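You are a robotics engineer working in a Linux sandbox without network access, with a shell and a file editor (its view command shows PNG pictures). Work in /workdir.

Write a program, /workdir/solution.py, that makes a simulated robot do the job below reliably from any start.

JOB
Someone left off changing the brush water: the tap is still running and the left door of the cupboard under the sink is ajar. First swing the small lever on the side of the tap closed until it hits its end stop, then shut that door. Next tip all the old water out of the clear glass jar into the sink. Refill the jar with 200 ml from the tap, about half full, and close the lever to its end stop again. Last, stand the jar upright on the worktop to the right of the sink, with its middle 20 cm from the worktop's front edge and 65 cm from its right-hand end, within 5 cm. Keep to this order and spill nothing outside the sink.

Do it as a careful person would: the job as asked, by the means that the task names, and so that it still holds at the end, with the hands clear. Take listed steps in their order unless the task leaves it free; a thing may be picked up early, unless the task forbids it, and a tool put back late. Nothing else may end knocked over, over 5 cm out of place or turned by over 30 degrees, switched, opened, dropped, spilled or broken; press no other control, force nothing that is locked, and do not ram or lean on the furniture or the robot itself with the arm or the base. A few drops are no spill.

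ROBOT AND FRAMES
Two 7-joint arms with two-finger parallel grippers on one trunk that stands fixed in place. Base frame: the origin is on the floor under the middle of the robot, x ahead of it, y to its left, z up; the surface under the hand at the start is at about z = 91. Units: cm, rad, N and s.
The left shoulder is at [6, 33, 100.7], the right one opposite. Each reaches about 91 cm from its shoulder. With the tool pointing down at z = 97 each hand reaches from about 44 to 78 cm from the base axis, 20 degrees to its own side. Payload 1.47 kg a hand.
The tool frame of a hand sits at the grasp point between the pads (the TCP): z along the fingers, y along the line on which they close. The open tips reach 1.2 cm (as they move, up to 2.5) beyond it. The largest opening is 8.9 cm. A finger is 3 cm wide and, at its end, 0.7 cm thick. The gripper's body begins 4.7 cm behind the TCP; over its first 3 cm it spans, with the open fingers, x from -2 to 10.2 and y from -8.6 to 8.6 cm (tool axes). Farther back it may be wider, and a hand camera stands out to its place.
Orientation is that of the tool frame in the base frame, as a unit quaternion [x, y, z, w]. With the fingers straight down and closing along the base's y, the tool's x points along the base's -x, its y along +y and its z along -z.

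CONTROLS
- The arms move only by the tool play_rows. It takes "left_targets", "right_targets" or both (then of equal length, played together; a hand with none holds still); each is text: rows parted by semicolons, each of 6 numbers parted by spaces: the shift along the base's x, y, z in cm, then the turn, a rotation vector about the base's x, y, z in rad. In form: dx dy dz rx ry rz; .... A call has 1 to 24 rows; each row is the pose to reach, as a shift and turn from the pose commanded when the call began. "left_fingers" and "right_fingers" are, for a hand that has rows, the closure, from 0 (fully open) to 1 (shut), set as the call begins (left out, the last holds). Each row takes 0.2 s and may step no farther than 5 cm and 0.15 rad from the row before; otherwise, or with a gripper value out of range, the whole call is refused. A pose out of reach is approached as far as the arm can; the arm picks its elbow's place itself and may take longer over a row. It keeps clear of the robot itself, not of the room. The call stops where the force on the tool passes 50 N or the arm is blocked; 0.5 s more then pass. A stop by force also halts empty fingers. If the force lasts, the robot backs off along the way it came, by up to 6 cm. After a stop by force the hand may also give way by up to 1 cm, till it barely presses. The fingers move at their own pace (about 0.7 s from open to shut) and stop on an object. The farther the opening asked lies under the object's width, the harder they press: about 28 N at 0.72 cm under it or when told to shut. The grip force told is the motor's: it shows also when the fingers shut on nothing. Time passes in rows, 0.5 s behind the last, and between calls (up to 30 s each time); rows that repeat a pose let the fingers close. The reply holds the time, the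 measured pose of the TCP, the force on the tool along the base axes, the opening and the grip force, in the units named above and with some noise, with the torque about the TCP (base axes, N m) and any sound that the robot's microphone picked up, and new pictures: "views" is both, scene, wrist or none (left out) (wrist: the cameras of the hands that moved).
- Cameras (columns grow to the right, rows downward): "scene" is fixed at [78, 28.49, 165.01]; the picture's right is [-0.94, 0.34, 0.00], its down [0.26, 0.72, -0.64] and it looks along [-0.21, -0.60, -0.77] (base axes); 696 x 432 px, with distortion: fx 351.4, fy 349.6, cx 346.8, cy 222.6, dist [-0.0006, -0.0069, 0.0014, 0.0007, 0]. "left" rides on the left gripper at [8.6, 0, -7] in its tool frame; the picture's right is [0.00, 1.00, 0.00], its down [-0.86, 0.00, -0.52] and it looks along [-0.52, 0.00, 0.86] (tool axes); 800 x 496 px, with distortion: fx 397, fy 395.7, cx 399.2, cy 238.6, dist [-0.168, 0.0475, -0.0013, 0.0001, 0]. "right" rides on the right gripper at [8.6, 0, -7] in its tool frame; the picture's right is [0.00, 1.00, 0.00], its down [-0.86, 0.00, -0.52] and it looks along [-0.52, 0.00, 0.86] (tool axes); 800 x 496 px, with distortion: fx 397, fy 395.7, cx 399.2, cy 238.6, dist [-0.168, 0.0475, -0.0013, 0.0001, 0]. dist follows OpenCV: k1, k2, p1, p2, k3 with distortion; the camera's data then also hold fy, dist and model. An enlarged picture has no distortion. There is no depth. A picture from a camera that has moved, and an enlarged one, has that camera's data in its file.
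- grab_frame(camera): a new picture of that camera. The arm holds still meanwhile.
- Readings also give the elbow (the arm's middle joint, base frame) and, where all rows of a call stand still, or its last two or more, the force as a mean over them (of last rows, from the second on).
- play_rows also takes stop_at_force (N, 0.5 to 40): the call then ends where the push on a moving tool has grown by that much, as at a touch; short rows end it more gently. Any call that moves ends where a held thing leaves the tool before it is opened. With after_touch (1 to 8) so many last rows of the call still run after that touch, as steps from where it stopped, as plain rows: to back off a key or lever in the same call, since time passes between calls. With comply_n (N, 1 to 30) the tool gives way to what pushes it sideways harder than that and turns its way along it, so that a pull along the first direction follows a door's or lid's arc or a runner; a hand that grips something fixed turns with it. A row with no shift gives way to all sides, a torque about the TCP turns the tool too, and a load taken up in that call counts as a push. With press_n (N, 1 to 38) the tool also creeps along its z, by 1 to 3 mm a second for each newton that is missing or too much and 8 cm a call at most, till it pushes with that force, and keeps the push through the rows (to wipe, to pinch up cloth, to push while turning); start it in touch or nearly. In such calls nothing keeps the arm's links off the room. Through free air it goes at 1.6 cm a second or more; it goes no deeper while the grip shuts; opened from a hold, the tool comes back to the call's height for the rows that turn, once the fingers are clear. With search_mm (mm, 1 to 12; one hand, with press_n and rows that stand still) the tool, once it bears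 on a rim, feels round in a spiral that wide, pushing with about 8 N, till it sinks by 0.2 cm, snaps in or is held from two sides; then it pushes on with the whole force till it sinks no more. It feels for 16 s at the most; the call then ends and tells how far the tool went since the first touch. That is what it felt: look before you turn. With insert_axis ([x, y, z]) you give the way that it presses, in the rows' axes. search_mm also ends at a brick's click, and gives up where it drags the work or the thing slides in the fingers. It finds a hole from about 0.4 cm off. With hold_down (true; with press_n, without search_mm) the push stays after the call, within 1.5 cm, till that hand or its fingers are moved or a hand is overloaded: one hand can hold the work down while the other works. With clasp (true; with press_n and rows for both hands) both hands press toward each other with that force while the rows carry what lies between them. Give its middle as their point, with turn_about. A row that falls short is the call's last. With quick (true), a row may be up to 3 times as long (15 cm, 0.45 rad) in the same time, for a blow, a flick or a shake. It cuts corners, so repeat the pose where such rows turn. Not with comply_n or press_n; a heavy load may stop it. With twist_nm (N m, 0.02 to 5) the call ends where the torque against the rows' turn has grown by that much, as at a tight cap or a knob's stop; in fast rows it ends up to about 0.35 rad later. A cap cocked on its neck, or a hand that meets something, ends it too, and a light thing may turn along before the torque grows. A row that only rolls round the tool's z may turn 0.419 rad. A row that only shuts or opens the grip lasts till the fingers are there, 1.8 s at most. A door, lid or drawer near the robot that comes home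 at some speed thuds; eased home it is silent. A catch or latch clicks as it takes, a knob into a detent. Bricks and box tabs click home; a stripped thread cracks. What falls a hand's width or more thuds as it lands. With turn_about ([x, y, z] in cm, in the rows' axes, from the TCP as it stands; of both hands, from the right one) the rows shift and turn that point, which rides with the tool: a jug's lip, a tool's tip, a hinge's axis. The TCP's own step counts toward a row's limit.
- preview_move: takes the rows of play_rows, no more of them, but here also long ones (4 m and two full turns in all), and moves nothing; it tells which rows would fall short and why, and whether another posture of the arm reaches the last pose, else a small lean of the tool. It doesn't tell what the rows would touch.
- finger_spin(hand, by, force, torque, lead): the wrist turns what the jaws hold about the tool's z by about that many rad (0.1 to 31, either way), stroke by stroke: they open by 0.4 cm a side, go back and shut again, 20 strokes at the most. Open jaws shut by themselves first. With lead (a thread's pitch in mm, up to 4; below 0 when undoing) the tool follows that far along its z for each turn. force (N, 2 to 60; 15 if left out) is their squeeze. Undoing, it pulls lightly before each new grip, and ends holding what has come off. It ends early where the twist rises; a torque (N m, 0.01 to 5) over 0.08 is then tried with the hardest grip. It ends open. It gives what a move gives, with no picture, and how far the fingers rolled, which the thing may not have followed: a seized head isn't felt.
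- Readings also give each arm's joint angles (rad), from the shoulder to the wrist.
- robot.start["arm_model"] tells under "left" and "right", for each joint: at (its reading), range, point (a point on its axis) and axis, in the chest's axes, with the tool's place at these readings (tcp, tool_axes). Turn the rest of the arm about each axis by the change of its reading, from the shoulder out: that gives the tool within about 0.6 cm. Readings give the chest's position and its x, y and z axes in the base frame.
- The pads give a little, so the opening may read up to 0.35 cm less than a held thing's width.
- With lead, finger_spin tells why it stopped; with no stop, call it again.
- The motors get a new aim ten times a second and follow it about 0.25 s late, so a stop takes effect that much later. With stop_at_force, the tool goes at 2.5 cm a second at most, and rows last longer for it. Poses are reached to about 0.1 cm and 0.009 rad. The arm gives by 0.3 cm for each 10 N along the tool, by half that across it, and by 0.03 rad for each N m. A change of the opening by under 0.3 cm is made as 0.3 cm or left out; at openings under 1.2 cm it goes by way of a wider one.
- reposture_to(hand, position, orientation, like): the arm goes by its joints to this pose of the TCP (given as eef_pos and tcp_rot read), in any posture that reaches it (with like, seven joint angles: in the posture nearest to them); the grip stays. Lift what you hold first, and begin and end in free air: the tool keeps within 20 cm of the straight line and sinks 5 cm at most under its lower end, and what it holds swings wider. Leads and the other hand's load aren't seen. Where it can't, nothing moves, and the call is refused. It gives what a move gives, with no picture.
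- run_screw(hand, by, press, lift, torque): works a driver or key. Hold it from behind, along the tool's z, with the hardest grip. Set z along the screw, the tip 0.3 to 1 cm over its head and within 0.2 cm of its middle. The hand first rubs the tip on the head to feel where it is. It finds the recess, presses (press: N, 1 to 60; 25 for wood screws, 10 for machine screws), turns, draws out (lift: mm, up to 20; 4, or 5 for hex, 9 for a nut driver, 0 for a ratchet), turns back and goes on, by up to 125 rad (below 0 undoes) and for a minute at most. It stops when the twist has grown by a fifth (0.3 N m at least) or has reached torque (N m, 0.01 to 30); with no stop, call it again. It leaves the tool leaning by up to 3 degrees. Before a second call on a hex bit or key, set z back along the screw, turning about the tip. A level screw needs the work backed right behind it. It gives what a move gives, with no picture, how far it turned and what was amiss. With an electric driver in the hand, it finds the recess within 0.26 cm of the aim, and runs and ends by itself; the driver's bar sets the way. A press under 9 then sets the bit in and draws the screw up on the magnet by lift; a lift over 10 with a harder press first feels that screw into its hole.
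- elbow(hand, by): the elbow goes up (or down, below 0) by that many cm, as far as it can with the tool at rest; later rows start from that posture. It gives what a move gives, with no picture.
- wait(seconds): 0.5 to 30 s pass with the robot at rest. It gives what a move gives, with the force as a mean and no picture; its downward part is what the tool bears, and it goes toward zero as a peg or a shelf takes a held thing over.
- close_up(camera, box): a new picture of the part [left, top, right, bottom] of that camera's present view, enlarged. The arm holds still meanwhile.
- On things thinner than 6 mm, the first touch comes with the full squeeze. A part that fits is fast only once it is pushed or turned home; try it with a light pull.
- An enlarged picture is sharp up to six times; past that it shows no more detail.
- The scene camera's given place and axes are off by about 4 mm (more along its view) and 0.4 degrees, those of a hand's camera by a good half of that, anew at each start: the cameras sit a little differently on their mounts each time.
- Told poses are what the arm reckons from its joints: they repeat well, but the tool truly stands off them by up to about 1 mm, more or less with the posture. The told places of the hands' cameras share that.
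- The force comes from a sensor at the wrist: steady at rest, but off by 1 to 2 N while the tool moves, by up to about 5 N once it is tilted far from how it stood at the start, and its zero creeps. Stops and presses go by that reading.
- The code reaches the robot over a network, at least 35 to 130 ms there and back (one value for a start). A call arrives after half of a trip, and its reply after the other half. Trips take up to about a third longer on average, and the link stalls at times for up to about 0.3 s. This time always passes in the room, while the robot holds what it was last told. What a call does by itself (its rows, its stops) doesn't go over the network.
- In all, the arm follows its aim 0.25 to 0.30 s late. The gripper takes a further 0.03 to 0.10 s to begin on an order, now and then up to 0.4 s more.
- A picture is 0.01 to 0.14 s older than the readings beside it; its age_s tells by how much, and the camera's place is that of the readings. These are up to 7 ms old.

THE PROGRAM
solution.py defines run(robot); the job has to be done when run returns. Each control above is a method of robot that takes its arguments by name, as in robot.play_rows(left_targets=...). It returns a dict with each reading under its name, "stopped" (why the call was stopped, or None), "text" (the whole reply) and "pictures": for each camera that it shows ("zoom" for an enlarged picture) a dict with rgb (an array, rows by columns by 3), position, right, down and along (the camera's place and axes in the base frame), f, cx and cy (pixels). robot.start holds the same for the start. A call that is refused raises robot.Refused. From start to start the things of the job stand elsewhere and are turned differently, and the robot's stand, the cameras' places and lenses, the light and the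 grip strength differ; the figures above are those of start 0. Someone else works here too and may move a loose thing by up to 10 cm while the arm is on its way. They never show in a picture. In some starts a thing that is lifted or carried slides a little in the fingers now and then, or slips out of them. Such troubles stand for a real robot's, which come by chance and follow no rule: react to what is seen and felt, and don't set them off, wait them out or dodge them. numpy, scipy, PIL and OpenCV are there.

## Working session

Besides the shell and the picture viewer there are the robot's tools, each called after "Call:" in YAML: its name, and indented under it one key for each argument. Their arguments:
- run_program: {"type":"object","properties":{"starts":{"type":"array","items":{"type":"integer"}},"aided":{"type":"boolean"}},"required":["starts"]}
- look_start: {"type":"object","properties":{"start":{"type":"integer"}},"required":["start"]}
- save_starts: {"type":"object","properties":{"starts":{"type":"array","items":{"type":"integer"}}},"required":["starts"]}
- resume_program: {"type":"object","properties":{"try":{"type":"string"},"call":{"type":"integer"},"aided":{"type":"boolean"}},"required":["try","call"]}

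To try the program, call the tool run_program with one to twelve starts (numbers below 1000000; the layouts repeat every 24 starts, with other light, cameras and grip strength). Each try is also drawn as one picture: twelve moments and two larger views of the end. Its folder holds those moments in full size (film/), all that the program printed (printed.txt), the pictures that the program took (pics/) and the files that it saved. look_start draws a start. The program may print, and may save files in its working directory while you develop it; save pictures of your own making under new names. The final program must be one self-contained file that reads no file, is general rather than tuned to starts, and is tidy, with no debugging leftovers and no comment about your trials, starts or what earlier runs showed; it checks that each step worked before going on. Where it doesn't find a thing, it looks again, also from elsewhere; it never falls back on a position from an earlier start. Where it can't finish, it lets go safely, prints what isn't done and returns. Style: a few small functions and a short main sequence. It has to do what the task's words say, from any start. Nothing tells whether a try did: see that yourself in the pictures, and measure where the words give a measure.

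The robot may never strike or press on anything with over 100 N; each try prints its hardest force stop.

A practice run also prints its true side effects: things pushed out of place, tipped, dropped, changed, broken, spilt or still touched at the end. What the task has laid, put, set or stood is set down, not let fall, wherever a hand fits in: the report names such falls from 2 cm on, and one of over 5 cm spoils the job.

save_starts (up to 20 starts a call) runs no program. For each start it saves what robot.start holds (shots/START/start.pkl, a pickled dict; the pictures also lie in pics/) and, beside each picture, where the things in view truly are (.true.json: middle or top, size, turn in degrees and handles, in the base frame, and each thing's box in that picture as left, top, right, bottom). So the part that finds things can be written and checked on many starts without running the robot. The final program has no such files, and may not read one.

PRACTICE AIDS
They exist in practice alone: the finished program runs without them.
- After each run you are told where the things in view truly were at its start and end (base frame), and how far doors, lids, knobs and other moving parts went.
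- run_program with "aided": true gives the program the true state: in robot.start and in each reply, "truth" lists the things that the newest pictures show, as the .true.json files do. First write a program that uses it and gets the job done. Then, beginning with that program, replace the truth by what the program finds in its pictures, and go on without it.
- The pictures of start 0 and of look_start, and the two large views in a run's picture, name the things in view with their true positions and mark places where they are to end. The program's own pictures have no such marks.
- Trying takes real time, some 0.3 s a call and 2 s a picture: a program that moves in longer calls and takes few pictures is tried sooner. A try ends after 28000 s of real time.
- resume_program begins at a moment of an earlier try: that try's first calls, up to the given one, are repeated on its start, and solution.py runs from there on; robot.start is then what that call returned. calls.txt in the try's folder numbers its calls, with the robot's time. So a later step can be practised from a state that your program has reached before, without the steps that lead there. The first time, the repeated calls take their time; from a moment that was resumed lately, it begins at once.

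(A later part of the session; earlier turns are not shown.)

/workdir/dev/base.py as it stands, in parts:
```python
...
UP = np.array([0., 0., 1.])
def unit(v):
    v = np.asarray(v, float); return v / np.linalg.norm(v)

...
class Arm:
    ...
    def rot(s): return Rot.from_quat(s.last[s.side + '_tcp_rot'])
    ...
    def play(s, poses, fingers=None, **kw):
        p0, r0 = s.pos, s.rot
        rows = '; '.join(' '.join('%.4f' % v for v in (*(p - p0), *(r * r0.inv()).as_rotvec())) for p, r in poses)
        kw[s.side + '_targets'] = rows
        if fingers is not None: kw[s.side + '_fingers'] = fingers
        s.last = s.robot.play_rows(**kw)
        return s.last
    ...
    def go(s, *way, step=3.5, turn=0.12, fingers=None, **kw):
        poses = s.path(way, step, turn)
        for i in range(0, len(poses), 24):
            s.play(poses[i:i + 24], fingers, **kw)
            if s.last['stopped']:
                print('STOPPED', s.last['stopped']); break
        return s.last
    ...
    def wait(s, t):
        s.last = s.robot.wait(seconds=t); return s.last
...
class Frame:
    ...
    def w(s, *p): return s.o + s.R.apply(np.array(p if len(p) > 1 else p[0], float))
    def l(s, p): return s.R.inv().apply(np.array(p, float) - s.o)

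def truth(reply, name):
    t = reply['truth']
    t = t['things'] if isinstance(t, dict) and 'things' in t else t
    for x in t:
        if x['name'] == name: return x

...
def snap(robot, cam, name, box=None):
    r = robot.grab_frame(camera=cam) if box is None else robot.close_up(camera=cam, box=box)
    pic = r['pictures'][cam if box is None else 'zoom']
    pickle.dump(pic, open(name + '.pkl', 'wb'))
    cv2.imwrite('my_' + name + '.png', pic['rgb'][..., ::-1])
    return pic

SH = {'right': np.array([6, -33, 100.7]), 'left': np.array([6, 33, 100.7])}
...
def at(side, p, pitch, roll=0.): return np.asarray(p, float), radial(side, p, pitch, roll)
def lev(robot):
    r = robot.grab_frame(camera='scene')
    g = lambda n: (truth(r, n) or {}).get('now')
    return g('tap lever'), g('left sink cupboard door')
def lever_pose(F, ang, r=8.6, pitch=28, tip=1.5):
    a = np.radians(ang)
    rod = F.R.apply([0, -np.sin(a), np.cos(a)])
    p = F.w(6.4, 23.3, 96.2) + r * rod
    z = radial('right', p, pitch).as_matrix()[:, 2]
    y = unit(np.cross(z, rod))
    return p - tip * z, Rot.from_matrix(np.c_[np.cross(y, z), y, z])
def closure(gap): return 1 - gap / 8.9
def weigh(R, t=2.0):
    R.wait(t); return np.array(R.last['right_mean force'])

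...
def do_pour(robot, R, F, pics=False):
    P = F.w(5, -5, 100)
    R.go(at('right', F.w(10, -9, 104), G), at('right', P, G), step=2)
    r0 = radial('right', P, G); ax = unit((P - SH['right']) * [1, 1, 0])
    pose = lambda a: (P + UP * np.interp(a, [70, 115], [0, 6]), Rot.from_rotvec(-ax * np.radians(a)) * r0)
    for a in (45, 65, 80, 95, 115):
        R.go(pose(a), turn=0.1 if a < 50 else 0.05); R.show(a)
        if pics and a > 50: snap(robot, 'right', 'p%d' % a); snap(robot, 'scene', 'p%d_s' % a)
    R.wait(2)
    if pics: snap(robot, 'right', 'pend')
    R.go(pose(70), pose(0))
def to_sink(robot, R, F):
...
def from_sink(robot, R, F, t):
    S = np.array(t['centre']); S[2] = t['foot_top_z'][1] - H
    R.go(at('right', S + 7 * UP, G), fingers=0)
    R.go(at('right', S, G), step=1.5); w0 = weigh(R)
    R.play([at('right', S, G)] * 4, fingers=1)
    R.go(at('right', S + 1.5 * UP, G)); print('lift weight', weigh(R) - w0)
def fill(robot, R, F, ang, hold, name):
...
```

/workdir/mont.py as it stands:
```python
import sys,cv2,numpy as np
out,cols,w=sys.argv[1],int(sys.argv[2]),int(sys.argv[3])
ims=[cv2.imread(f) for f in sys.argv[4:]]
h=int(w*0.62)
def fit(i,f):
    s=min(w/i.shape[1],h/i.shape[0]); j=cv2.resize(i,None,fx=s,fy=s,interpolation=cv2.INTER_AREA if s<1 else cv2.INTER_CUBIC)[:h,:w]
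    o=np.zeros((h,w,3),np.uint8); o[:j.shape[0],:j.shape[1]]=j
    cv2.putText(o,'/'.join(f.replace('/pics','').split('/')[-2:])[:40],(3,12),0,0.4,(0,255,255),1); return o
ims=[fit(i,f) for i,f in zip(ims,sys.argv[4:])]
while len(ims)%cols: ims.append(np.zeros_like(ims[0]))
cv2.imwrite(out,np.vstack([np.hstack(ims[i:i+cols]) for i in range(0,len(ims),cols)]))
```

View /workdir/dbg/m.png

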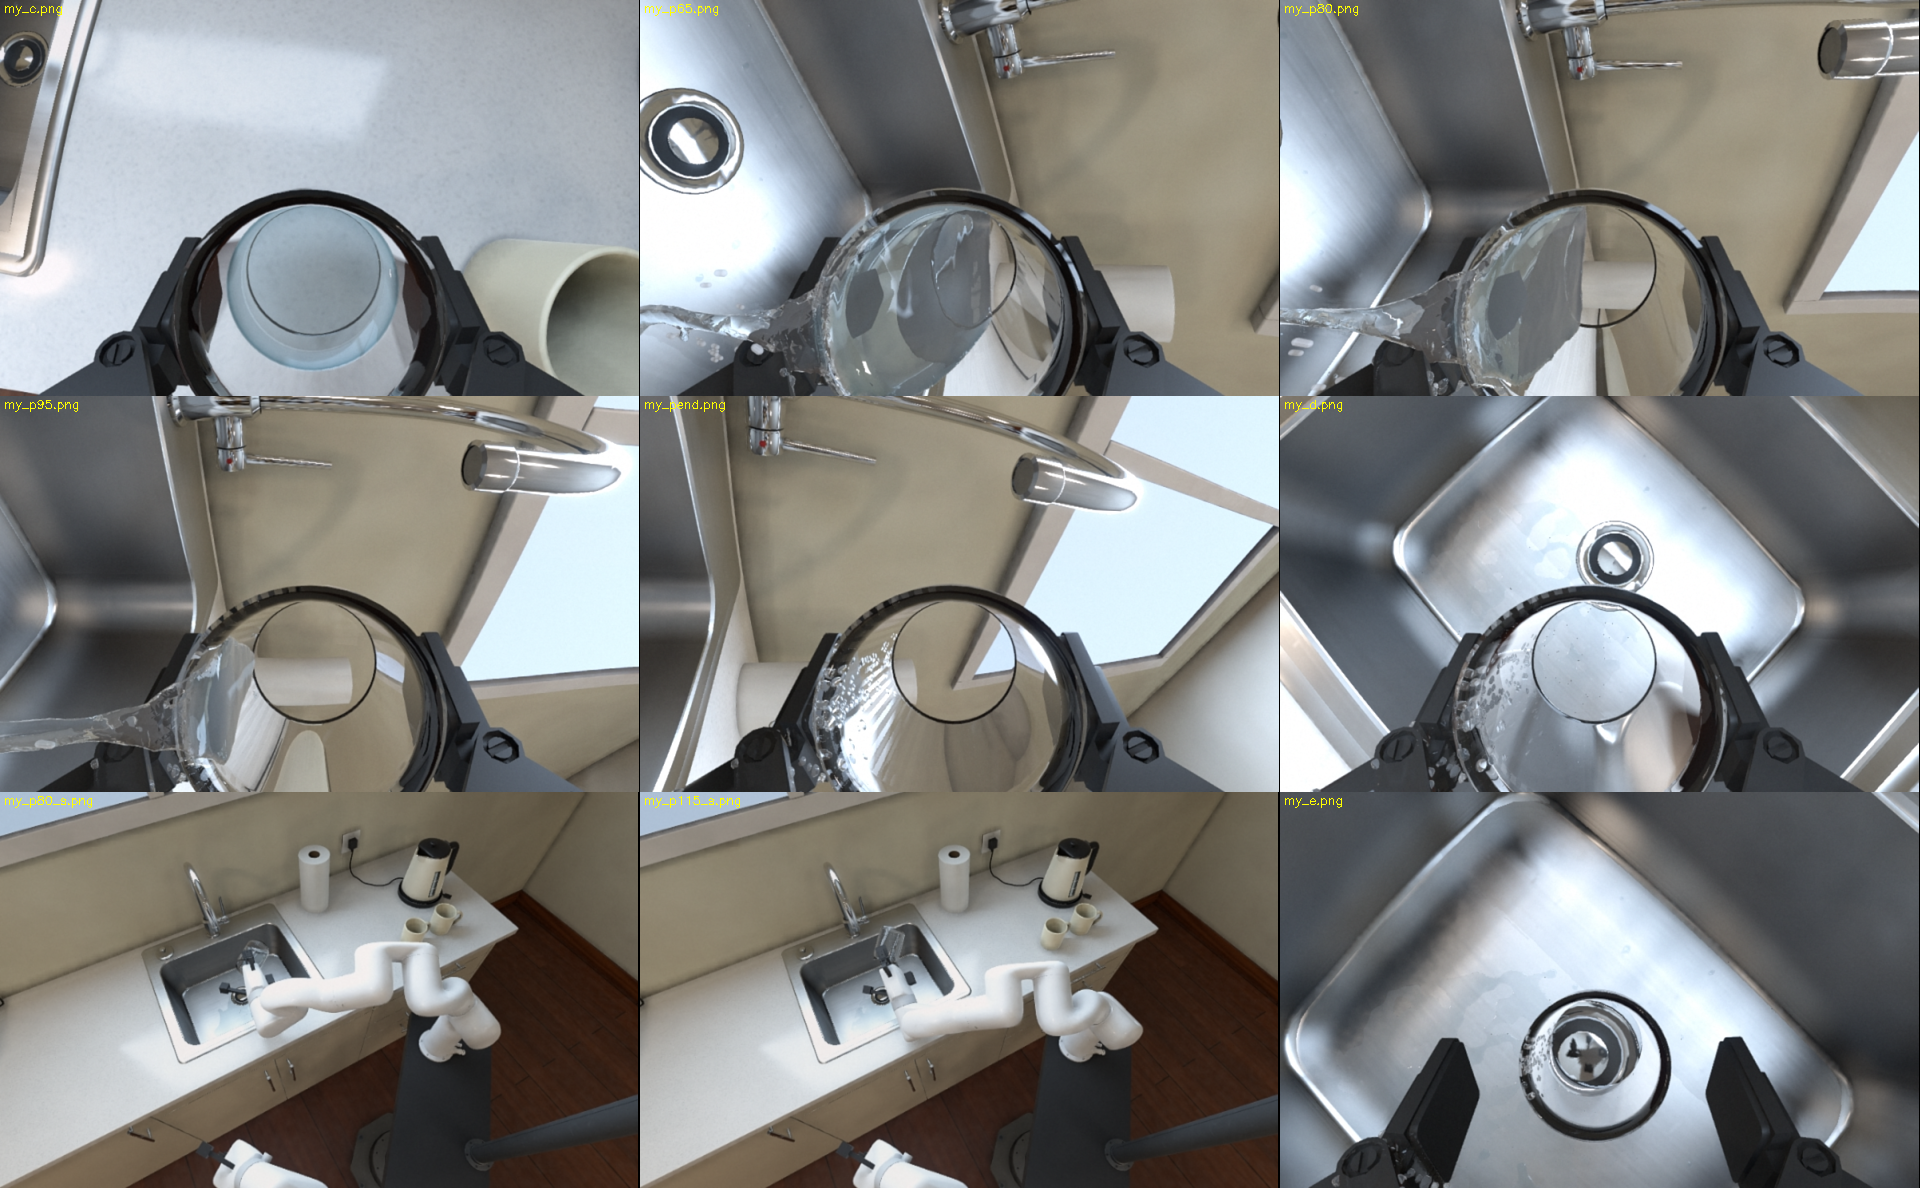

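```bash
cd /workdir; cat > dev/e6.py <<'E'
def run(robot):
    F = Frame(80.8, -31.3, -135)
    t = truth(robot.grab_frame(camera='right'), 'rinse jar')
    robot.start = robot.wait(seconds=0.5)
    R = Arm(robot, 'right')
    for k, (ang, hold) in enumerate([(20, 2.0), (20, 0), (12, 2.0), (40, 0)]):
        print('=====', ang, hold)
        fill(robot, R, F, ang, hold, 'f%d' % k)
        from_sink(robot, R, F, t); snap(robot, 'right', 'g%d' % k)
        if k in (1, 3):
            S = R.pos; back = unit((SH['right'] - S) * [1, 1, 0])
            R.go(at('right', S + 8 * back + 4 * UP, G), at('right', F.w(10, -9, 100), G)); do_pour(robot, R, F)
        t = to_sink(robot, R, F)
E
sed -i 's/R.go(pose(a), turn=0.1 if a < 50 else 0.05); R.show(a)/R.go(pose(a), turn=0.1 if a < 50 else 0.05)/' dev/base.py
cat dev/base.py dev/e6.py > solution.py
```

```text
(no output)
```

Call:
resume_program:
  try: "runs/007_start1"
  call: 85
  aided: true

```text
start 1: the program crashed; ended at 263 s after 99 calls; force stops 0; side effects: washup sink tap lever is still touched; washup sink tap lever does not stay where it was left; picture: runs/008_start1/film.png
truly, at the start (base frame, cm): tap lever middle [92.2, -51.1, 97.7], turned to 40.0 degrees (shut 0.0, open 40.0); left sink cupboard door middle [72.4, 8.5, 44.3], turned to 20.0 degrees (shut 0.0, open 94.0); rinse jar middle [34.6, -54.0, 96.2], turned -53.0 degrees; sink bowl middle [80.8, -31.3, 75.2], turned -135.0 degrees; right worktop top [32.8, -78.4, 91.0], turned -135.0 degrees; mug middle [22.6, -65.1, 95.7], turned -135.0 degrees; kitchen roll middle [64.4, -74.3, 102.5], turned 135.0 degrees
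truly, at the end (base frame, cm): tap lever middle [93.0, -52.0, 98.2], turned to 1.3 degrees (shut 0.0, open 40.0); left sink cupboard door middle [76.9, 2.7, 44.3], turned to -0.0 degrees (shut 0.0, open 94.0); rinse jar middle [83.9, -34.3, 79.2], turned -17.0 degrees; sink bowl middle [80.8, -31.3, 75.2], turned -135.0 degrees; right worktop top [32.8, -78.4, 91.0], turned -135.0 degrees; tap spout middle [91.8, -42.3, 118.2], turned to -0.0 degrees (shut 0.0, open 60.0); plug middle [110.3, -33.9, 92.6], turned -135.0 degrees; kitchen roll middle [64.4, -74.3, 102.5], turned 135.0 degrees
truly, parts that move: tap lever turns from 0 (shut) to 40 (open) degrees: 40 at the start, -0 to 40 on the way, 1.3 at the end; left sink cupboard door turns from 0 (shut) to 94 (open) degrees: 20 at the start, -0 to 20 on the way, -0 at the end; tap spout turns from 0 (shut) to 60 (open) degrees: 0 at the start, 0 to 0 on the way, -0 at the end; kettle lid turns from 0 (shut) to 82 (open) degrees: -0 at the start, -0 to -0 on the way, -0 at the end; top drawer slides from 0 (shut) to 475 (open) mm: 0 at the start, 0 to 0 on the way, 0 at the end; second drawer slides from 0 (shut) to 475 (open) mm: 0 at the start, 0 to 0 on the way, 0 at the end
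 in row 4 (right hand): the held thing left the tool; the commanded pose is now the measured one [1.63 1.2  1.1 ] [ 0.27 -0.01  0.11] (6.9, -0.0) open for 4.699999999999989 2.0999999999999943
(6.9, -0.0)
lift weight [ 0.14 -0.1  -4.49]
STOPPED stopped in row 6 (right hand): the force on the tool changed by as much as was asked; the commanded pose now lies on the row's line, as far along as the tool got
down at [ 0.07  4.31 82.22]
put weight [-0.08  0.14 -4.93]
[-0.    4.38 79.2 ] 0
===== 20 0
grip 1.12 5.3 (6.4, -0.0)
None [-4.31  1.48  0.9 ] [0.34 0.02 0.23] (21.5, -0.0)
None [-3.25 -5.23  1.4 ] [0.39 0.15 0.23] (0.2, -0.0) open for 1.4000000000000057 1.4000000000000057
(0.1, -0.0)
lift weight [-0.2   0.14 -6.02]
STOPPED stopped in row 7 (right hand): the force on the tool changed by as much as was asked; the commanded pose now lies on the row's line, as far along as the tool got
down at [-0.01  4.41 82.24]
put weight [ 0.07 -0.3  -2.01]
[ 0.07  4.31 79.2 ] 0
===== 12 2.0
grip 1.29 9.0 (0.3, -0.0)
None [6.08 1.7  1.9 ] [ 0.36 -0.01  0.1 ] (10.1, -0.0)
None [ 5.87 -1.63  1.3 ] [0.29 0.   0.11] (1.3, -0.0) open for 4.5 1.9000000000000057
(1.3, -0.0)
lift weight [ 0.22 -0.05 -2.54]
STOPPED stopped in row 7 (right hand): the force on the tool changed by as much as was asked; the commanded pose now lies on the row's line, as far along as the tool got
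down at [ 0.02  4.36 82.19]
put weight [-0.02 -0.15 -2.49]
[-0.07  4.31 79.2 ] 0
===== 40 0
grip 1.23 7.8 (1.3, -0.0)
Traceback (most recent call last):
  File "solution.py", line 167, in run
    fill(robot, R, F, ang, hold, 'f%d' % k)
    ~~~~^^^^^^^^^^^^^^^^^^^^^^^^^^^^^^^^^^^
  File "solution.py", line 153, in fill
    R.play([lever_pose(F, a) for a in np.linspace(0, ang, 5)[1:]]); t1 = R.last['time']; print(R.last['stopped'], F.R.inv().apply(R.force), R.moment, lev(robot))
    ~~~~~~^^^^^^^^^^^^^^^^^^^^^^^^^^^^^^^^^^^^^^^^^^^^^^^^^^^^^^^^
  File "solution.py", line 34, in play
    s.last = s.robot.play_rows(**kw)
             ~~~~~~~~~~~~~~~~~^^^^^^
Refused: row 2 steps farther than a row can; nothing moved
```

```bash
cd /workdir/runs/008_start1; head -5 printed.txt; python3 ../../mont.py ../../dbg/m.png 3 640 my_f0.png my_f1.png my_f2.png my_g0.png my_g1.png my_g2.png
```

```text
===== 20 2.0
grip 1.29 9.0 (0.1, -0.0)
None [7.   0.78 1.9 ] [ 0.36 -0.06  0.09] (17.4, -0.0)
stopped in row 4 (right hand): the held thing left the tool; the commanded pose is now the measured one [1.63 1.2  1.1 ] [ 0.27 -0.01  0.11] (6.9, -0.0) open for 4.699999999999989 2.0999999999999943
(6.9, -0.0)
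```

View /workdir/dbg/m.png

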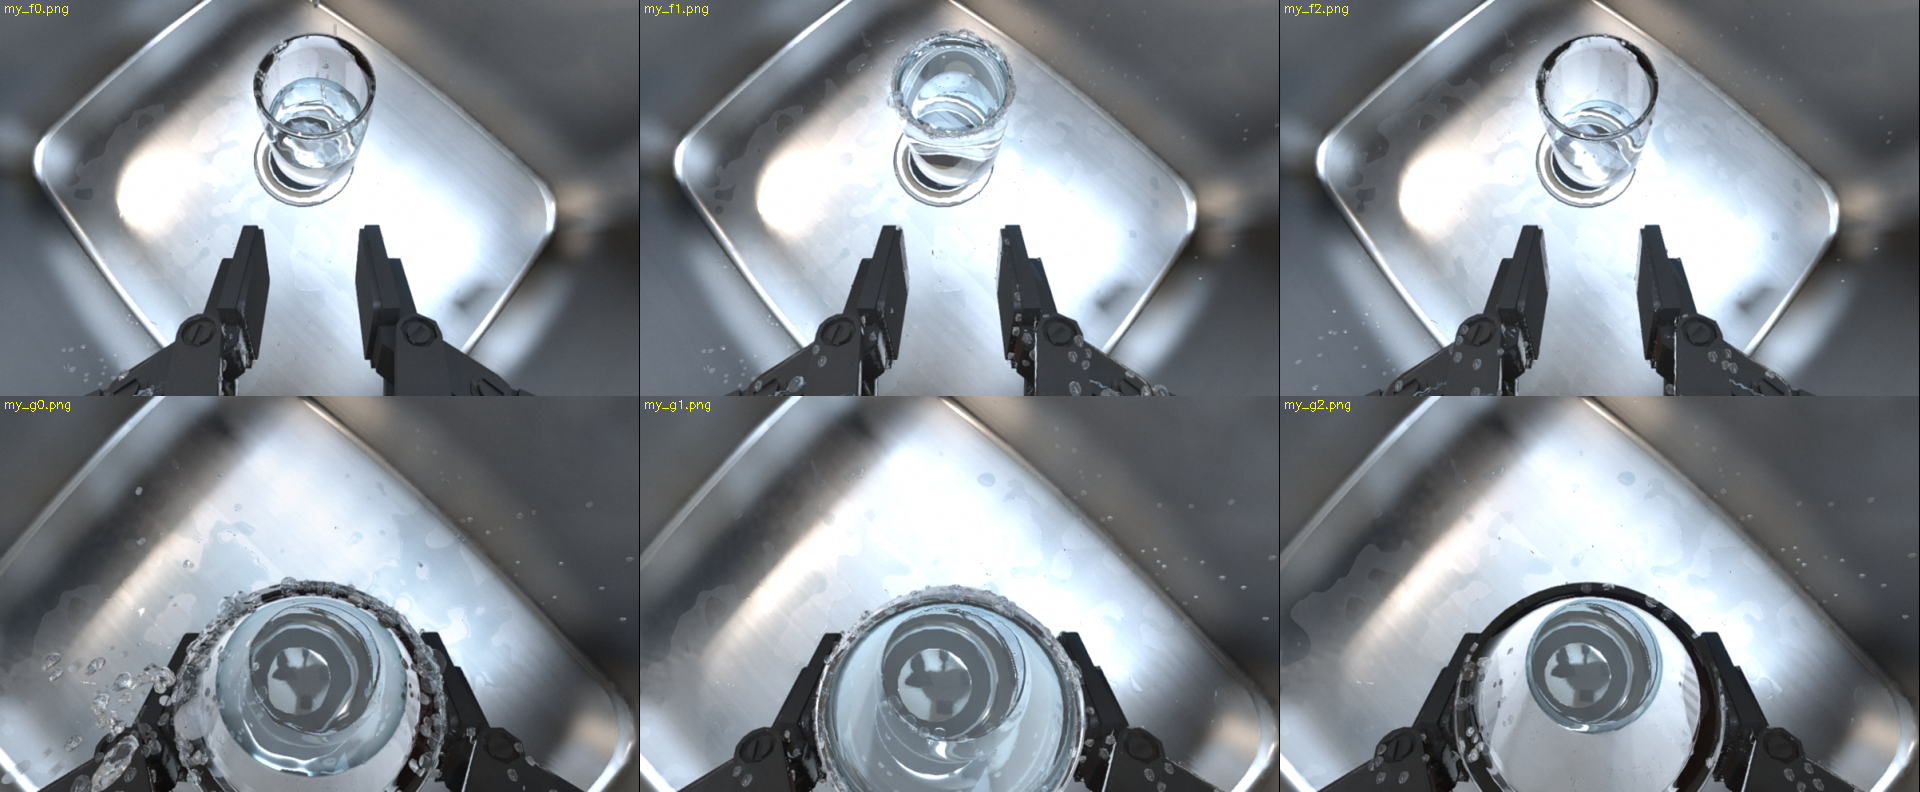

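```bash
cd /workdir; python3 - <<'E'
s=open('dev/base.py').read()
s=s.replace('''def lever_pose(F, ang, r=8.6, pitch=28, tip=1.5):
    a = np.radians(ang)
    rod = F.R.apply([0, -np.sin(a), np.cos(a)])
    p = F.w(6.4, 23.3, 96.2) + r * rod
''','''def lever_pose(F, ang, r=8.6, pitch=28, tip=1.3, lean=4):
    a = np.radians(ang)
    rod = F.R.apply([0, -np.sin(a), np.cos(a)])
    p = F.w(6.4, 23.3, 96.2) + r * rod
    rod = rod + np.tan(np.radians(lean)) * F.U
''')
open('dev/base.py','w').write(s)
E
cat > dev/e7.py <<'E'
def run(robot):
    F = Frame(80.8, -31.3, -135)
    t = truth(robot.grab_frame(camera='right'), 'rinse jar')
    robot.start = robot.wait(seconds=0.5)
    R = Arm(robot, 'right')
    print('noise', [float(weigh(R, 1.0)[2]) for k in range(40)])
    S = F.w(0, 4.3, 90); back = unit((SH['right'] - S) * [1, 1, 0])
    p, r = lever_pose(F, 0); z = r.as_matrix()[:, 2]
    R.go(at('right', S + 14 * back + 6 * UP, G), at('right', p - 18 * z, 28), (p - 7 * z, r), fingers=0.6)
    snap(robot, 'right', 'lev0')
    R.go((p, r), step=1.5)
    for lean in (0, 2, 4, 6, 8):
        R.go(lever_pose(F, 0, lean=lean)); R.wait(0.5); m0, f0 = R.moment, R.force
        R.play([(R.pos, R.rot)] * 5, fingers=1); R.wait(0.5)
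        print(lean, R.gap, R.rot.inv().apply(R.moment - m0), R.rot.inv().apply(R.force - f0), lev(robot))
        R.play([(R.pos, R.rot)] * 3, fingers=0.7)
    R.go(lever_pose(F, 0)); R.play([(R.pos, R.rot)] * 5, fingers=1)
    for a in (5, 10, 20, 30, 38, 40, 42, 44, 30, 10, 2, 0, -2, -4, -6):
        R.go(lever_pose(F, a), step=1.2); print(a, F.R.inv().apply(R.force - f0), R.rot.inv().apply(R.moment - m0), R.gap, lev(robot), R.last['right_elbow'])
    R.play([(R.pos, R.rot)] * 3, fingers=0.7); print(lev(robot))
E
cat dev/base.py dev/e7.py > solution.py
```

```text
(no output)
```

Call:
resume_program:
  try: "runs/007_start1"
  call: 85
  aided: true

```text
start 1: the program ran to its end; ended at 225 s after 109 calls; force stops 1, the hardest at 50 N; side effects: none; picture: runs/009_start1/film.png
truly, at the start (base frame, cm): tap lever middle [92.2, -51.1, 97.7], turned to 40.0 degrees (shut 0.0, open 40.0); left sink cupboard door middle [72.4, 8.5, 44.3], turned to 20.0 degrees (shut 0.0, open 94.0); rinse jar middle [34.6, -54.0, 96.2], turned -53.0 degrees; sink bowl middle [80.8, -31.3, 75.2], turned -135.0 degrees; right worktop top [32.8, -78.4, 91.0], turned -135.0 degrees; mug middle [22.6, -65.1, 95.7], turned -135.0 degrees; kitchen roll middle [64.4, -74.3, 102.5], turned 135.0 degrees
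truly, at the end (base frame, cm): tap lever middle [93.1, -52.0, 98.2], turned to -0.0 degrees (shut 0.0, open 40.0); left sink cupboard door middle [76.9, 2.7, 44.3], turned to -0.0 degrees (shut 0.0, open 94.0); rinse jar middle [83.8, -34.4, 79.2], turned -17.0 degrees; sink bowl middle [80.8, -31.3, 75.2], turned -135.0 degrees; right worktop top [32.8, -78.4, 91.0], turned -135.0 degrees; tap spout middle [91.8, -42.3, 118.2], turned to -0.0 degrees (shut 0.0, open 60.0); plug middle [110.3, -33.9, 92.6], turned -135.0 degrees; kitchen roll middle [64.4, -74.3, 102.5], turned 135.0 degrees
truly, parts that move: tap lever turns from 0 (shut) to 40 (open) degrees: 40 at the start, -0 to 40 on the way, -0 at the end; left sink cupboard door turns from 0 (shut) to 94 (open) degrees: 20 at the start, -0 to 20 on the way, -0 at the end; tap spout turns from 0 (shut) to 60 (open) degrees: 0 at the start, 0 to 0 on the way, -0 at the end
noise [0.88, 0.89, 0.85, 0.87, 0.87, 0.86, 0.84, 0.82, 0.83, 0.83, 0.89, 0.89, 0.9, 0.89, 0.86, 0.83, 0.82, 0.81, 0.77, 0.77, 0.77, 0.74, 0.76, 0.78, 0.77, 0.75, 0.75, 0.76, 0.73, 0.72, 0.73, 0.72, 0.72, 0.76, 0.77, 0.76, 0.78, 0.75, 0.74, 0.76]
0 1.19 [0.28 0.04 0.65] [-1.4   2.35 -3.42] (0.3, -0.0)
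2 1.23 [0.3  0.12 0.66] [-1.37  1.67 -2.78] (0.8, -0.0)
4 1.12 [-0.16 -0.1  -0.11] [ 0.64  1.77 -0.05] (0.9, -0.0)
6 1.15 [-0.47 -0.04 -0.66] [1.59 0.64 2.88] (0.6, -0.0)
8 1.29 [-0.45 -0.01 -0.64] [1.5  0.68 2.61] (0.5, -0.0)
5 [-0.92  5.73 -0.2 ] [-0.22  0.23 -0.17] 1.12 (5.2, -0.0) [32.31, -38.39, 113.5]
10 [-3.68  9.19 -0.1 ] [-0.4   0.38 -0.48] 1.15 (11.0, -0.0) [31.8, -38.31, 114.61]
20 [-3.75 10.54 -0.2 ] [-0.51  0.42 -0.5 ] 1.15 (21.3, -0.0) [30.9, -38.01, 116.21]
30 [-4.24 11.17 -0.2 ] [-0.6   0.21 -0.44] 1.15 (31.0, -0.0) [30.1, -38.12, 117.41]
38 [-6.01 12.09  0.1 ] [-0.65  0.12 -0.37] 1.15 (38.9, -0.0) [29.61, -38.21, 117.98]
40 [-7.64 15.7   0.  ] [-0.31  0.11 -0.1 ] 1.15 (40.0, -0.0) [29.38, -38.7, 118.09]
42 [-8.77 18.81  2.4 ] [0.08 0.12 0.17] 1.15 (40.0, -0.0) [29.3, -38.82, 118.3]
44 [-5.59 23.12  6.8 ] [ 0.39 -0.08  0.39] 1.29 (40.0, -0.0) [29.1, -38.72, 118.51]
30 [ 5.16 -0.21  4.6 ] [-0.6   0.07 -0.33] 1.15 (34.1, -0.0) [29.79, -37.31, 118.01]
10 [ 8.06 -3.68  5.6 ] [-0.54 -0.23 -0.36] 1.15 (10.3, -0.0) [31.6, -38.31, 114.88]
2 [13.29 -4.38  6.2 ] [-0.22 -0.13 -0.1 ] 1.15 (0.5, -0.0) [32.4, -38.7, 113.11]
0 [ 18.31 -11.38   6.2 ] [-0.29 -0.34 -0.13] 1.15 (-0.0, -0.0) [32.7, -38.49, 112.72]
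STOPPED stopped in row 1 (right hand): the force on the tool passed its limit at 50 N (the readings are from after the stop); the commanded pose is now the measured one
-2 [0.78 1.77 0.8 ] [-0.07  0.12 -0.12] 1.12 (0.1, -0.0) [32.9, -38.4, 112.19]
-4 [  7.35 -14.42   1.3 ] [-0.45 -0.05 -0.78] 1.19 (-0.0, -0.0) [33.0, -38.42, 112.01]
-6 [  5.73 -18.6    0.6 ] [-0.38  0.04 -0.68] 1.29 (-0.0, -0.0) [33.51, -38.8, 110.38]
(-0.0, -0.0)
```

```bash
cd /workdir; sed -i 's/tip=1.3, lean=4/tip=1.3, lean=3.7/' dev/base.py; cat > dev/e8.py <<'E'
def fill2(robot, R, F, prof, name):
    S = F.w(0, 4.3, 90); back = unit((SH['right'] - S) * [1, 1, 0])
    p, r = lever_pose(F, 0); z = r.as_matrix()[:, 2]
    R.go(at('right', S + 14 * back + 6 * UP, G), at('right', p - 18 * z, 28), (p - 7 * z, r), fingers=0.6)
    R.go((p, r), step=1.5)
    R.play([(p, r)] * 5, fingers=closure(0.75)); print('grip', R.gap, R.last['right_grasp_force'], lev(robot))
    R.wait(0.5); t0 = R.last['time']; f0 = R.force
    R.play([lever_pose(F, a) for a in prof]); print(R.last['stopped'], F.R.inv().apply(R.force - f0), R.gap, R.last['time'] - t0 - 0.2 * len(prof), lev(robot))
    R.play([lever_pose(F, a) for a in np.arange(1, -7, -1)], stop_at_force=10); print(R.last['stopped'], F.l(R.pos), F.l(p), F.R.inv().apply(R.force - f0), R.gap, lev(robot))
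    R.play([(R.pos, R.rot)] * 3, fingers=0.6)
    R.go((p - 7 * z, r), at('right', p - 18 * z, 28), at('right', S + 14 * back + 6 * UP, G)); print(lev(robot))
    R.go(at('right', S + 12 * back, 45)); snap(robot, 'right', name)

def run(robot):
    F = Frame(80.8, -31.3, -135)
    t = truth(robot.grab_frame(camera='right'), 'rinse jar')
    robot.start = robot.wait(seconds=0.5)
    R = Arm(robot, 'right')
    def weigh2(name):
        nonlocal t
        from_sink(robot, R, F, t); snap(robot, 'right', name)
        S = R.pos - 1.5 * UP; w1 = weigh(R)
        R.go(at('right', S - 2 * UP, G), step=0.4, stop_at_force=4)
        R.play([(R.pos, R.rot)] * 4, fingers=0); print('put weight', w1 - weigh(R)); snap(robot, 'right', name + 'o')
        R.go(at('right', R.pos + 7 * UP, G)); snap(robot, 'right', name + 'u')
    def dump():
        nonlocal t
        from_sink(robot, R, F, t)
        S = R.pos; back = unit((SH['right'] - S) * [1, 1, 0])
        R.go(at('right', S + 8 * back + 4 * UP, G), at('right', F.w(10, -9, 100), G)); do_pour(robot, R, F)
        t = to_sink(robot, R, F)
    weigh2('w0')
    def prof(top, n): 
        up = list(np.arange(7.5, top, 7.5)); return up + [top] * n + up[::-1] + [2]
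    for k, pr in enumerate([prof(30, 15), prof(15, 15), None, prof(30, 1), prof(41, 8), None, prof(22, 18)]):
        print('=====', pr and np.array(pr))
        if pr is None: dump()
        else: fill2(robot, R, F, pr, 'f%d' % k)
        weigh2('g%d' % k)
E
sed -i "s/                print('STOPPED', s.last\['stopped'\]); break/                print('STOPPED', s.last['stopped'][:90]) if 'as was asked' not in s.last['stopped'] else None; break/" dev/base.py
cat dev/base.py dev/e8.py > solution.py
```

```text
(no output)
```

Call:
resume_program:
  try: "runs/007_start1"
  call: 85
  aided: true

```text
start 1: the program crashed; ended at 136 s after 22 calls; force stops 0; side effects: washup sink tap lever is still touched; picture: runs/010_start1/film.png
truly, at the start (base frame, cm): tap lever middle [92.2, -51.1, 97.7], turned to 40.0 degrees (shut 0.0, open 40.0); left sink cupboard door middle [72.4, 8.5, 44.3], turned to 20.0 degrees (shut 0.0, open 94.0); rinse jar middle [34.6, -54.0, 96.2], turned -53.0 degrees; sink bowl middle [80.8, -31.3, 75.2], turned -135.0 degrees; right worktop top [32.8, -78.4, 91.0], turned -135.0 degrees; mug middle [22.6, -65.1, 95.7], turned -135.0 degrees; kitchen roll middle [64.4, -74.3, 102.5], turned 135.0 degrees
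truly, at the end (base frame, cm): tap lever middle [93.1, -52.0, 98.2], turned to 0.1 degrees (shut 0.0, open 40.0); left sink cupboard door middle [76.9, 2.7, 44.3], turned to -0.0 degrees (shut 0.0, open 94.0); rinse jar middle [83.9, -34.4, 79.2], turned -17.0 degrees; sink bowl middle [80.8, -31.3, 75.2], turned -135.0 degrees; right worktop top [32.8, -78.4, 91.0], turned -135.0 degrees; tap spout middle [91.8, -42.3, 118.2], turned to 0.0 degrees (shut 0.0, open 60.0); plug middle [110.3, -33.9, 92.6], turned -135.0 degrees; kitchen roll middle [64.4, -74.3, 102.5], turned 135.0 degrees
truly, parts that move: tap lever turns from 0 (shut) to 40 (open) degrees: 40 at the start, -0 to 40 on the way, 0.1 at the end; left sink cupboard door turns from 0 (shut) to 94 (open) degrees: 20 at the start, -0 to 20 on the way, -0 at the end; tap spout turns from 0 (shut) to 60 (open) degrees: 0 at the start, 0 to 0 on the way, 0 at the end
lift weight [-0.19  0.02 -1.97]
put weight [-0.13  0.07 -2.06]
===== [ 7.5 15.  22.5 30.  30.  30.  30.  30.  30.  30.  30.  30.  30.  30.  30.  30.  30.  30.  22.5 15.   7.5  2. ]
grip 1.15 11.3 (0.1, -0.0)
Traceback (most recent call last):
  File "solution.py", line 198, in run
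    else: fill2(robot, R, F, pr, 'f%d' % k)
          ~~~~~^^^^^^^^^^^^^^^^^^^^^^^^^^^^
  File "solution.py", line 168, in fill2
    R.play([lever_pose(F, a) for a in prof]); print(R.last['stopped'], F.R.inv().apply(R.force - f0), R.gap, R.last['time'] - t0 - 0.2 * len(prof), lev(robot))
    ~~~~~~^^^^^^^^^^^^^^^^^^^^^^^^^^^^^^^^^^
  File "solution.py", line 34, in play
    s.last = s.robot.play_rows(**kw)
             ~~~~~~~~~~~~~~~~~^^^^^^
Refused: row 4 steps farther than a row can; nothing moved
```

```bash
cd /workdir; sed -i 's/np.arange(7.5, top, 7.5)/np.arange(6, top, 6)/; s/\[prof(30, 15), prof(15, 15), None, prof(30, 1), prof(41, 8), None, prof(22, 18)\]/[prof(24, 17), prof(12, 21), prof(24, 1), None, prof(30, 15), prof(18, 19), None, prof(24, 17)]/' dev/e8.py; cat dev/base.py dev/e8.py > solution.py
```

```text
(no output)
```

Call:
resume_program:
  try: "runs/007_start1"
  call: 85
  aided: true

```text
start 1: the program ran to its end; ended at 516 s after 256 calls; force stops 0; side effects: none; picture: runs/011_start1/film.png
truly, at the start (base frame, cm): tap lever middle [92.2, -51.1, 97.7], turned to 40.0 degrees (shut 0.0, open 40.0); left sink cupboard door middle [72.4, 8.5, 44.3], turned to 20.0 degrees (shut 0.0, open 94.0); rinse jar middle [34.6, -54.0, 96.2], turned -53.0 degrees; sink bowl middle [80.8, -31.3, 75.2], turned -135.0 degrees; right worktop top [32.8, -78.4, 91.0], turned -135.0 degrees; mug middle [22.6, -65.1, 95.7], turned -135.0 degrees; kitchen roll middle [64.4, -74.3, 102.5], turned 135.0 degrees
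truly, at the end (base frame, cm): tap lever middle [93.1, -52.0, 98.2], turned to -0.0 degrees (shut 0.0, open 40.0); left sink cupboard door middle [76.9, 2.7, 44.3], turned to -0.0 degrees (shut 0.0, open 94.0); rinse jar middle [84.0, -34.4, 79.2], turned -21.0 degrees; sink bowl middle [80.8, -31.3, 75.2], turned -135.0 degrees; right worktop top [32.8, -78.4, 91.0], turned -135.0 degrees; plug middle [110.3, -33.9, 92.6], turned -135.0 degrees; tap spout middle [91.8, -42.3, 118.2], turned to -0.0 degrees (shut 0.0, open 60.0)
truly, parts that move: tap lever turns from 0 (shut) to 40 (open) degrees: 40 at the start, -0 to 40 on the way, -0 at the end; left sink cupboard door turns from 0 (shut) to 94 (open) degrees: 20 at the start, -0 to 20 on the way, -0 at the end; tap spout turns from 0 (shut) to 60 (open) degrees: 0 at the start, 0 to 0 on the way, -0 at the end
 -3.36]
put weight [-0.18  0.12 -3.37]
===== [ 6 12 12 12 12 12 12 12 12 12 12 12 12 12 12 12 12 12 12 12 12 12  6  2]
grip 1.15 10.3 (0.0, -0.0)
None [-1.56 -1.84  1.8 ] 1.19 0.600000000000005 (5.8, -0.0)
stopped in row 8 (right hand): the force on the tool changed by as much as was asked; the commanded pose now lies on the row's line, as far along as the tool got [  6.82  22.88 105.39] [  7.02  22.33 105.41] [-5.52  1.7   1.6 ] 1.23 (0.1, -0.0)
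(0.1, -0.0)
lift weight [ 0.09 -0.03 -4.58]
put weight [-0.13  0.01 -4.44]
===== [ 6 12 18 24 18 12  6  2]
grip 1.15 10.3 (0.1, -0.0)
None [-4.17 -0.64  1.3 ] 1.19 0.4999999999999942 (6.6, -0.0)
None [  6.76  23.01 105.54] [  7.02  22.33 105.41] [-7.92 -1.98  1.2 ] 1.29 (-0.0, -0.0)
(-0.0, -0.0)
lift weight [ 0.    0.08 -4.79]
put weight [-0.01 -0.22 -5.08]
===== None
lift weight [ 0.14 -0.25 -4.79]
down at [-0.    4.38 82.28]
put weight [-0.15 -0.18 -1.91]
[-0.14  4.53 79.2 ] 0
lift weight [ 0.14  0.01 -1.95]
put weight [-0.07  0.12 -1.97]
===== [ 6 12 18 24 30 30 30 30 30 30 30 30 30 30 30 30 30 30 30 24 18 12  6  2]
grip 1.15 10.7 (0.0, -0.0)
None [-2.76 -3.75  1.1 ] 1.23 0.5999999999999766 (6.7, -0.0)
stopped in row 8 (right hand): the force on the tool changed by as much as was asked; the commanded pose now lies on the row's line, as far along as the tool got [  6.76  23.01 105.59] [  7.02  22.33 105.41] [-2.83 -2.26  0.7 ] 1.23 (-0.0, -0.0)
(-0.0, -0.0)
lift weight [ 0.03  0.23 -4.45]
put weight [-0.25  0.01 -4.25]
===== [ 6 12 18 18 18 18 18 18 18 18 18 18 18 18 18 18 18 18 18 18 18 12  6  2]
grip 1.12 10.5 (0.0, -0.0)
None [-2.19 -4.17 -0.3 ] 1.19 0.4999999999999538 (6.7, -0.0)
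None [  6.77  22.98 105.55] [  7.02  22.33 105.41] [ -3.04 -10.54   0.2 ] 1.29 (-0.0, -0.0)
(-0.0, -0.0)
lift weight [ 0.12 -0.07 -5.61]
put weight [ 0.5  -0.14 -5.71]
===== None
lift weight [-0.14 -0.03 -5.62]
down at [-0.    4.38 82.22]
put weight [ 0.07  0.01 -2.03]
[ 0.07  4.31 79.2 ] 0
lift weight [ 0.27 -0.08 -1.77]
put weight [ 0.11  0.02 -1.97]
===== [ 6 12 18 24 24 24 24 24 24 24 24 24 24 24 24 24 24 24 24 24 18 12  6  2]
grip 1.15 9.2 (0.0, -0.0)
None [-3.82 -2.69  0.8 ] 1.23 0.4999999999999538 (6.4, -0.0)
stopped in row 8 (right hand): the force on the tool changed by as much as was asked; the commanded pose now lies on the row's line, as far along as the tool got [  6.77  22.98 105.56] [  7.02  22.33 105.41] [-3.61 -1.48 -0.1 ] 1.23 (-0.0, -0.0)
(-0.0, -0.0)
lift weight [-0.07  0.   -3.81]
put weight [-0.33 -0.17 -3.76]
```

```bash
cd /workdir/runs/011_start1; head -10 printed.txt | cut -c1-250; python3 ../../mont.py ../../dbg/m.png 4 480 my_w0o.png my_g0o.png my_g1o.png my_g7o.png my_w0u.png my_g0u.png my_g1u.png my_g7u.png my_f4.png my_f0.png my_f1.png my_f7.png
```

```text
lift weight [-0.15  0.09 -2.16]
put weight [-0.36 -0.04 -1.97]
===== [ 6 12 18 24 24 24 24 24 24 24 24 24 24 24 24 24 24 24 24 24 18 12  6  2]
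grip 1.15 11.3 (0.0, -0.0)
None [ 5.09 -3.82 -0.3 ] 1.15 0.600000000000005 (1.6, -0.0)
stopped in row 5 (right hand): the force on the tool changed by as much as was asked; the commanded pose now lies on the row's line, as far along as the tool got [  7.03  22.5  105.43] [  7.02  22.33 105.41] [-1.13  0.    0.6 ] 1.12 (0.2, -0.0)
(0.2, -0.0)
lift weight [-0.19  0.06 -3.36]
put weight [-0.18  0.12 -3.37]
===== [ 6 12 12 12 12 12 12 12 12 12 12 12 12 12 12 12 12 12 12 12 12 12  6  2]
```

View /workdir/dbg/m.png

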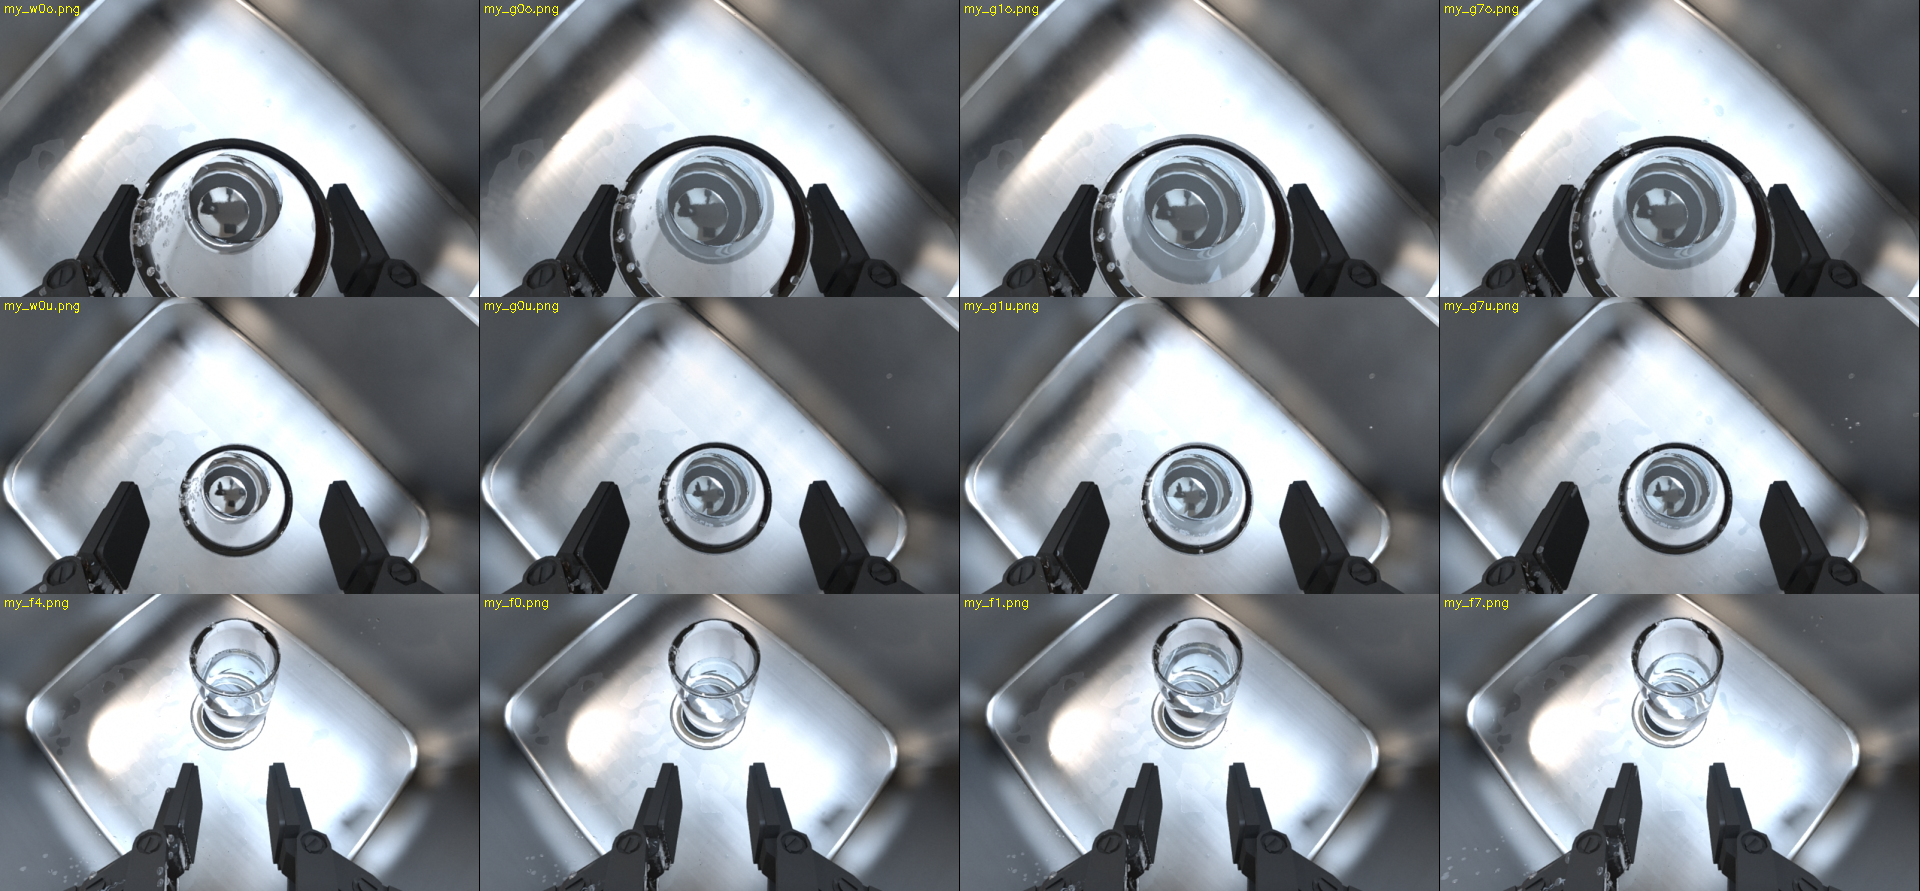

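```bash
cd /workdir; cat >> dev/base.py <<'E'
def rigid(F, p, r, a):
    Q = Rot.from_rotvec(F.U * np.radians(a)); c = F.w(6.4, 23.3, 96.2)
    return c + Q.apply(p - c), Q * r
E
cat > dev/e9.py <<'E'
def run(robot):
    F0 = Frame(80.8, -31.3, -135)
    robot.start = robot.wait(seconds=0.5)
    R = Arm(robot, 'right'); F = F0
    S = F.w(0, 4.3, 90); back = unit((SH['right'] - S) * [1, 1, 0])
    p, r = lever_pose(F, 0); z = r.as_matrix()[:, 2]
    R.go(at('right', S + 14 * back + 6 * UP, G), at('right', p - 18 * z, 28), (p - 7 * z, r), fingers=0.6)
    rng = np.random.default_rng(0)
    for k in range(10):
        off = rng.normal(0, 0.2, 2) * (k > 1)
        F = Frame(80.8 + off[0], -31.3 + off[1], -135)
        p, r = lever_pose(F, 0)
        R.go((p, r), step=1.5); R.wait(0.5); f0 = R.force
        R.play([(p, r)] * 5, fingers=1 if k % 2 == 0 else closure(0.65)); a0 = lev(robot)[0]; fg = F.R.inv().apply(R.force - f0)
        R.play([rigid(F, p, r, a) for a in (5.5, 11, 16.5, 22, 22)]); a1 = lev(robot)[0]; f1 = F.R.inv().apply(R.force - f0); q = R.q; el = R.last['right_elbow']
        R.wait(2); a2 = lev(robot)[0]
        R.play([rigid(F, p, r, a) for a in (16.5, 11, 5.5, 2)]); a3 = lev(robot)[0]
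        R.play([rigid(F, p, r, a) for a in np.arange(1, -5, -0.7)], stop_at_force=10); a4 = lev(robot)[0]; st = (R.last['stopped'] or '')[:50]; f4 = F.R.inv().apply(R.force - f0); d = F.l(R.pos) - F.l(p); g = R.last['right_grasp_force']
        R.play([(R.pos, R.rot)] * 3, fingers=0.6); a5 = lev(robot)[0]
        print(k, F0.R.inv().apply([*off, 0])[:2], g, a0, a1, a2, a3, a4, a5, fg, f1, f4, d, st)
    print(q, el)
E
cat dev/base.py dev/e9.py > solution.py
```

```text
(no output)
```

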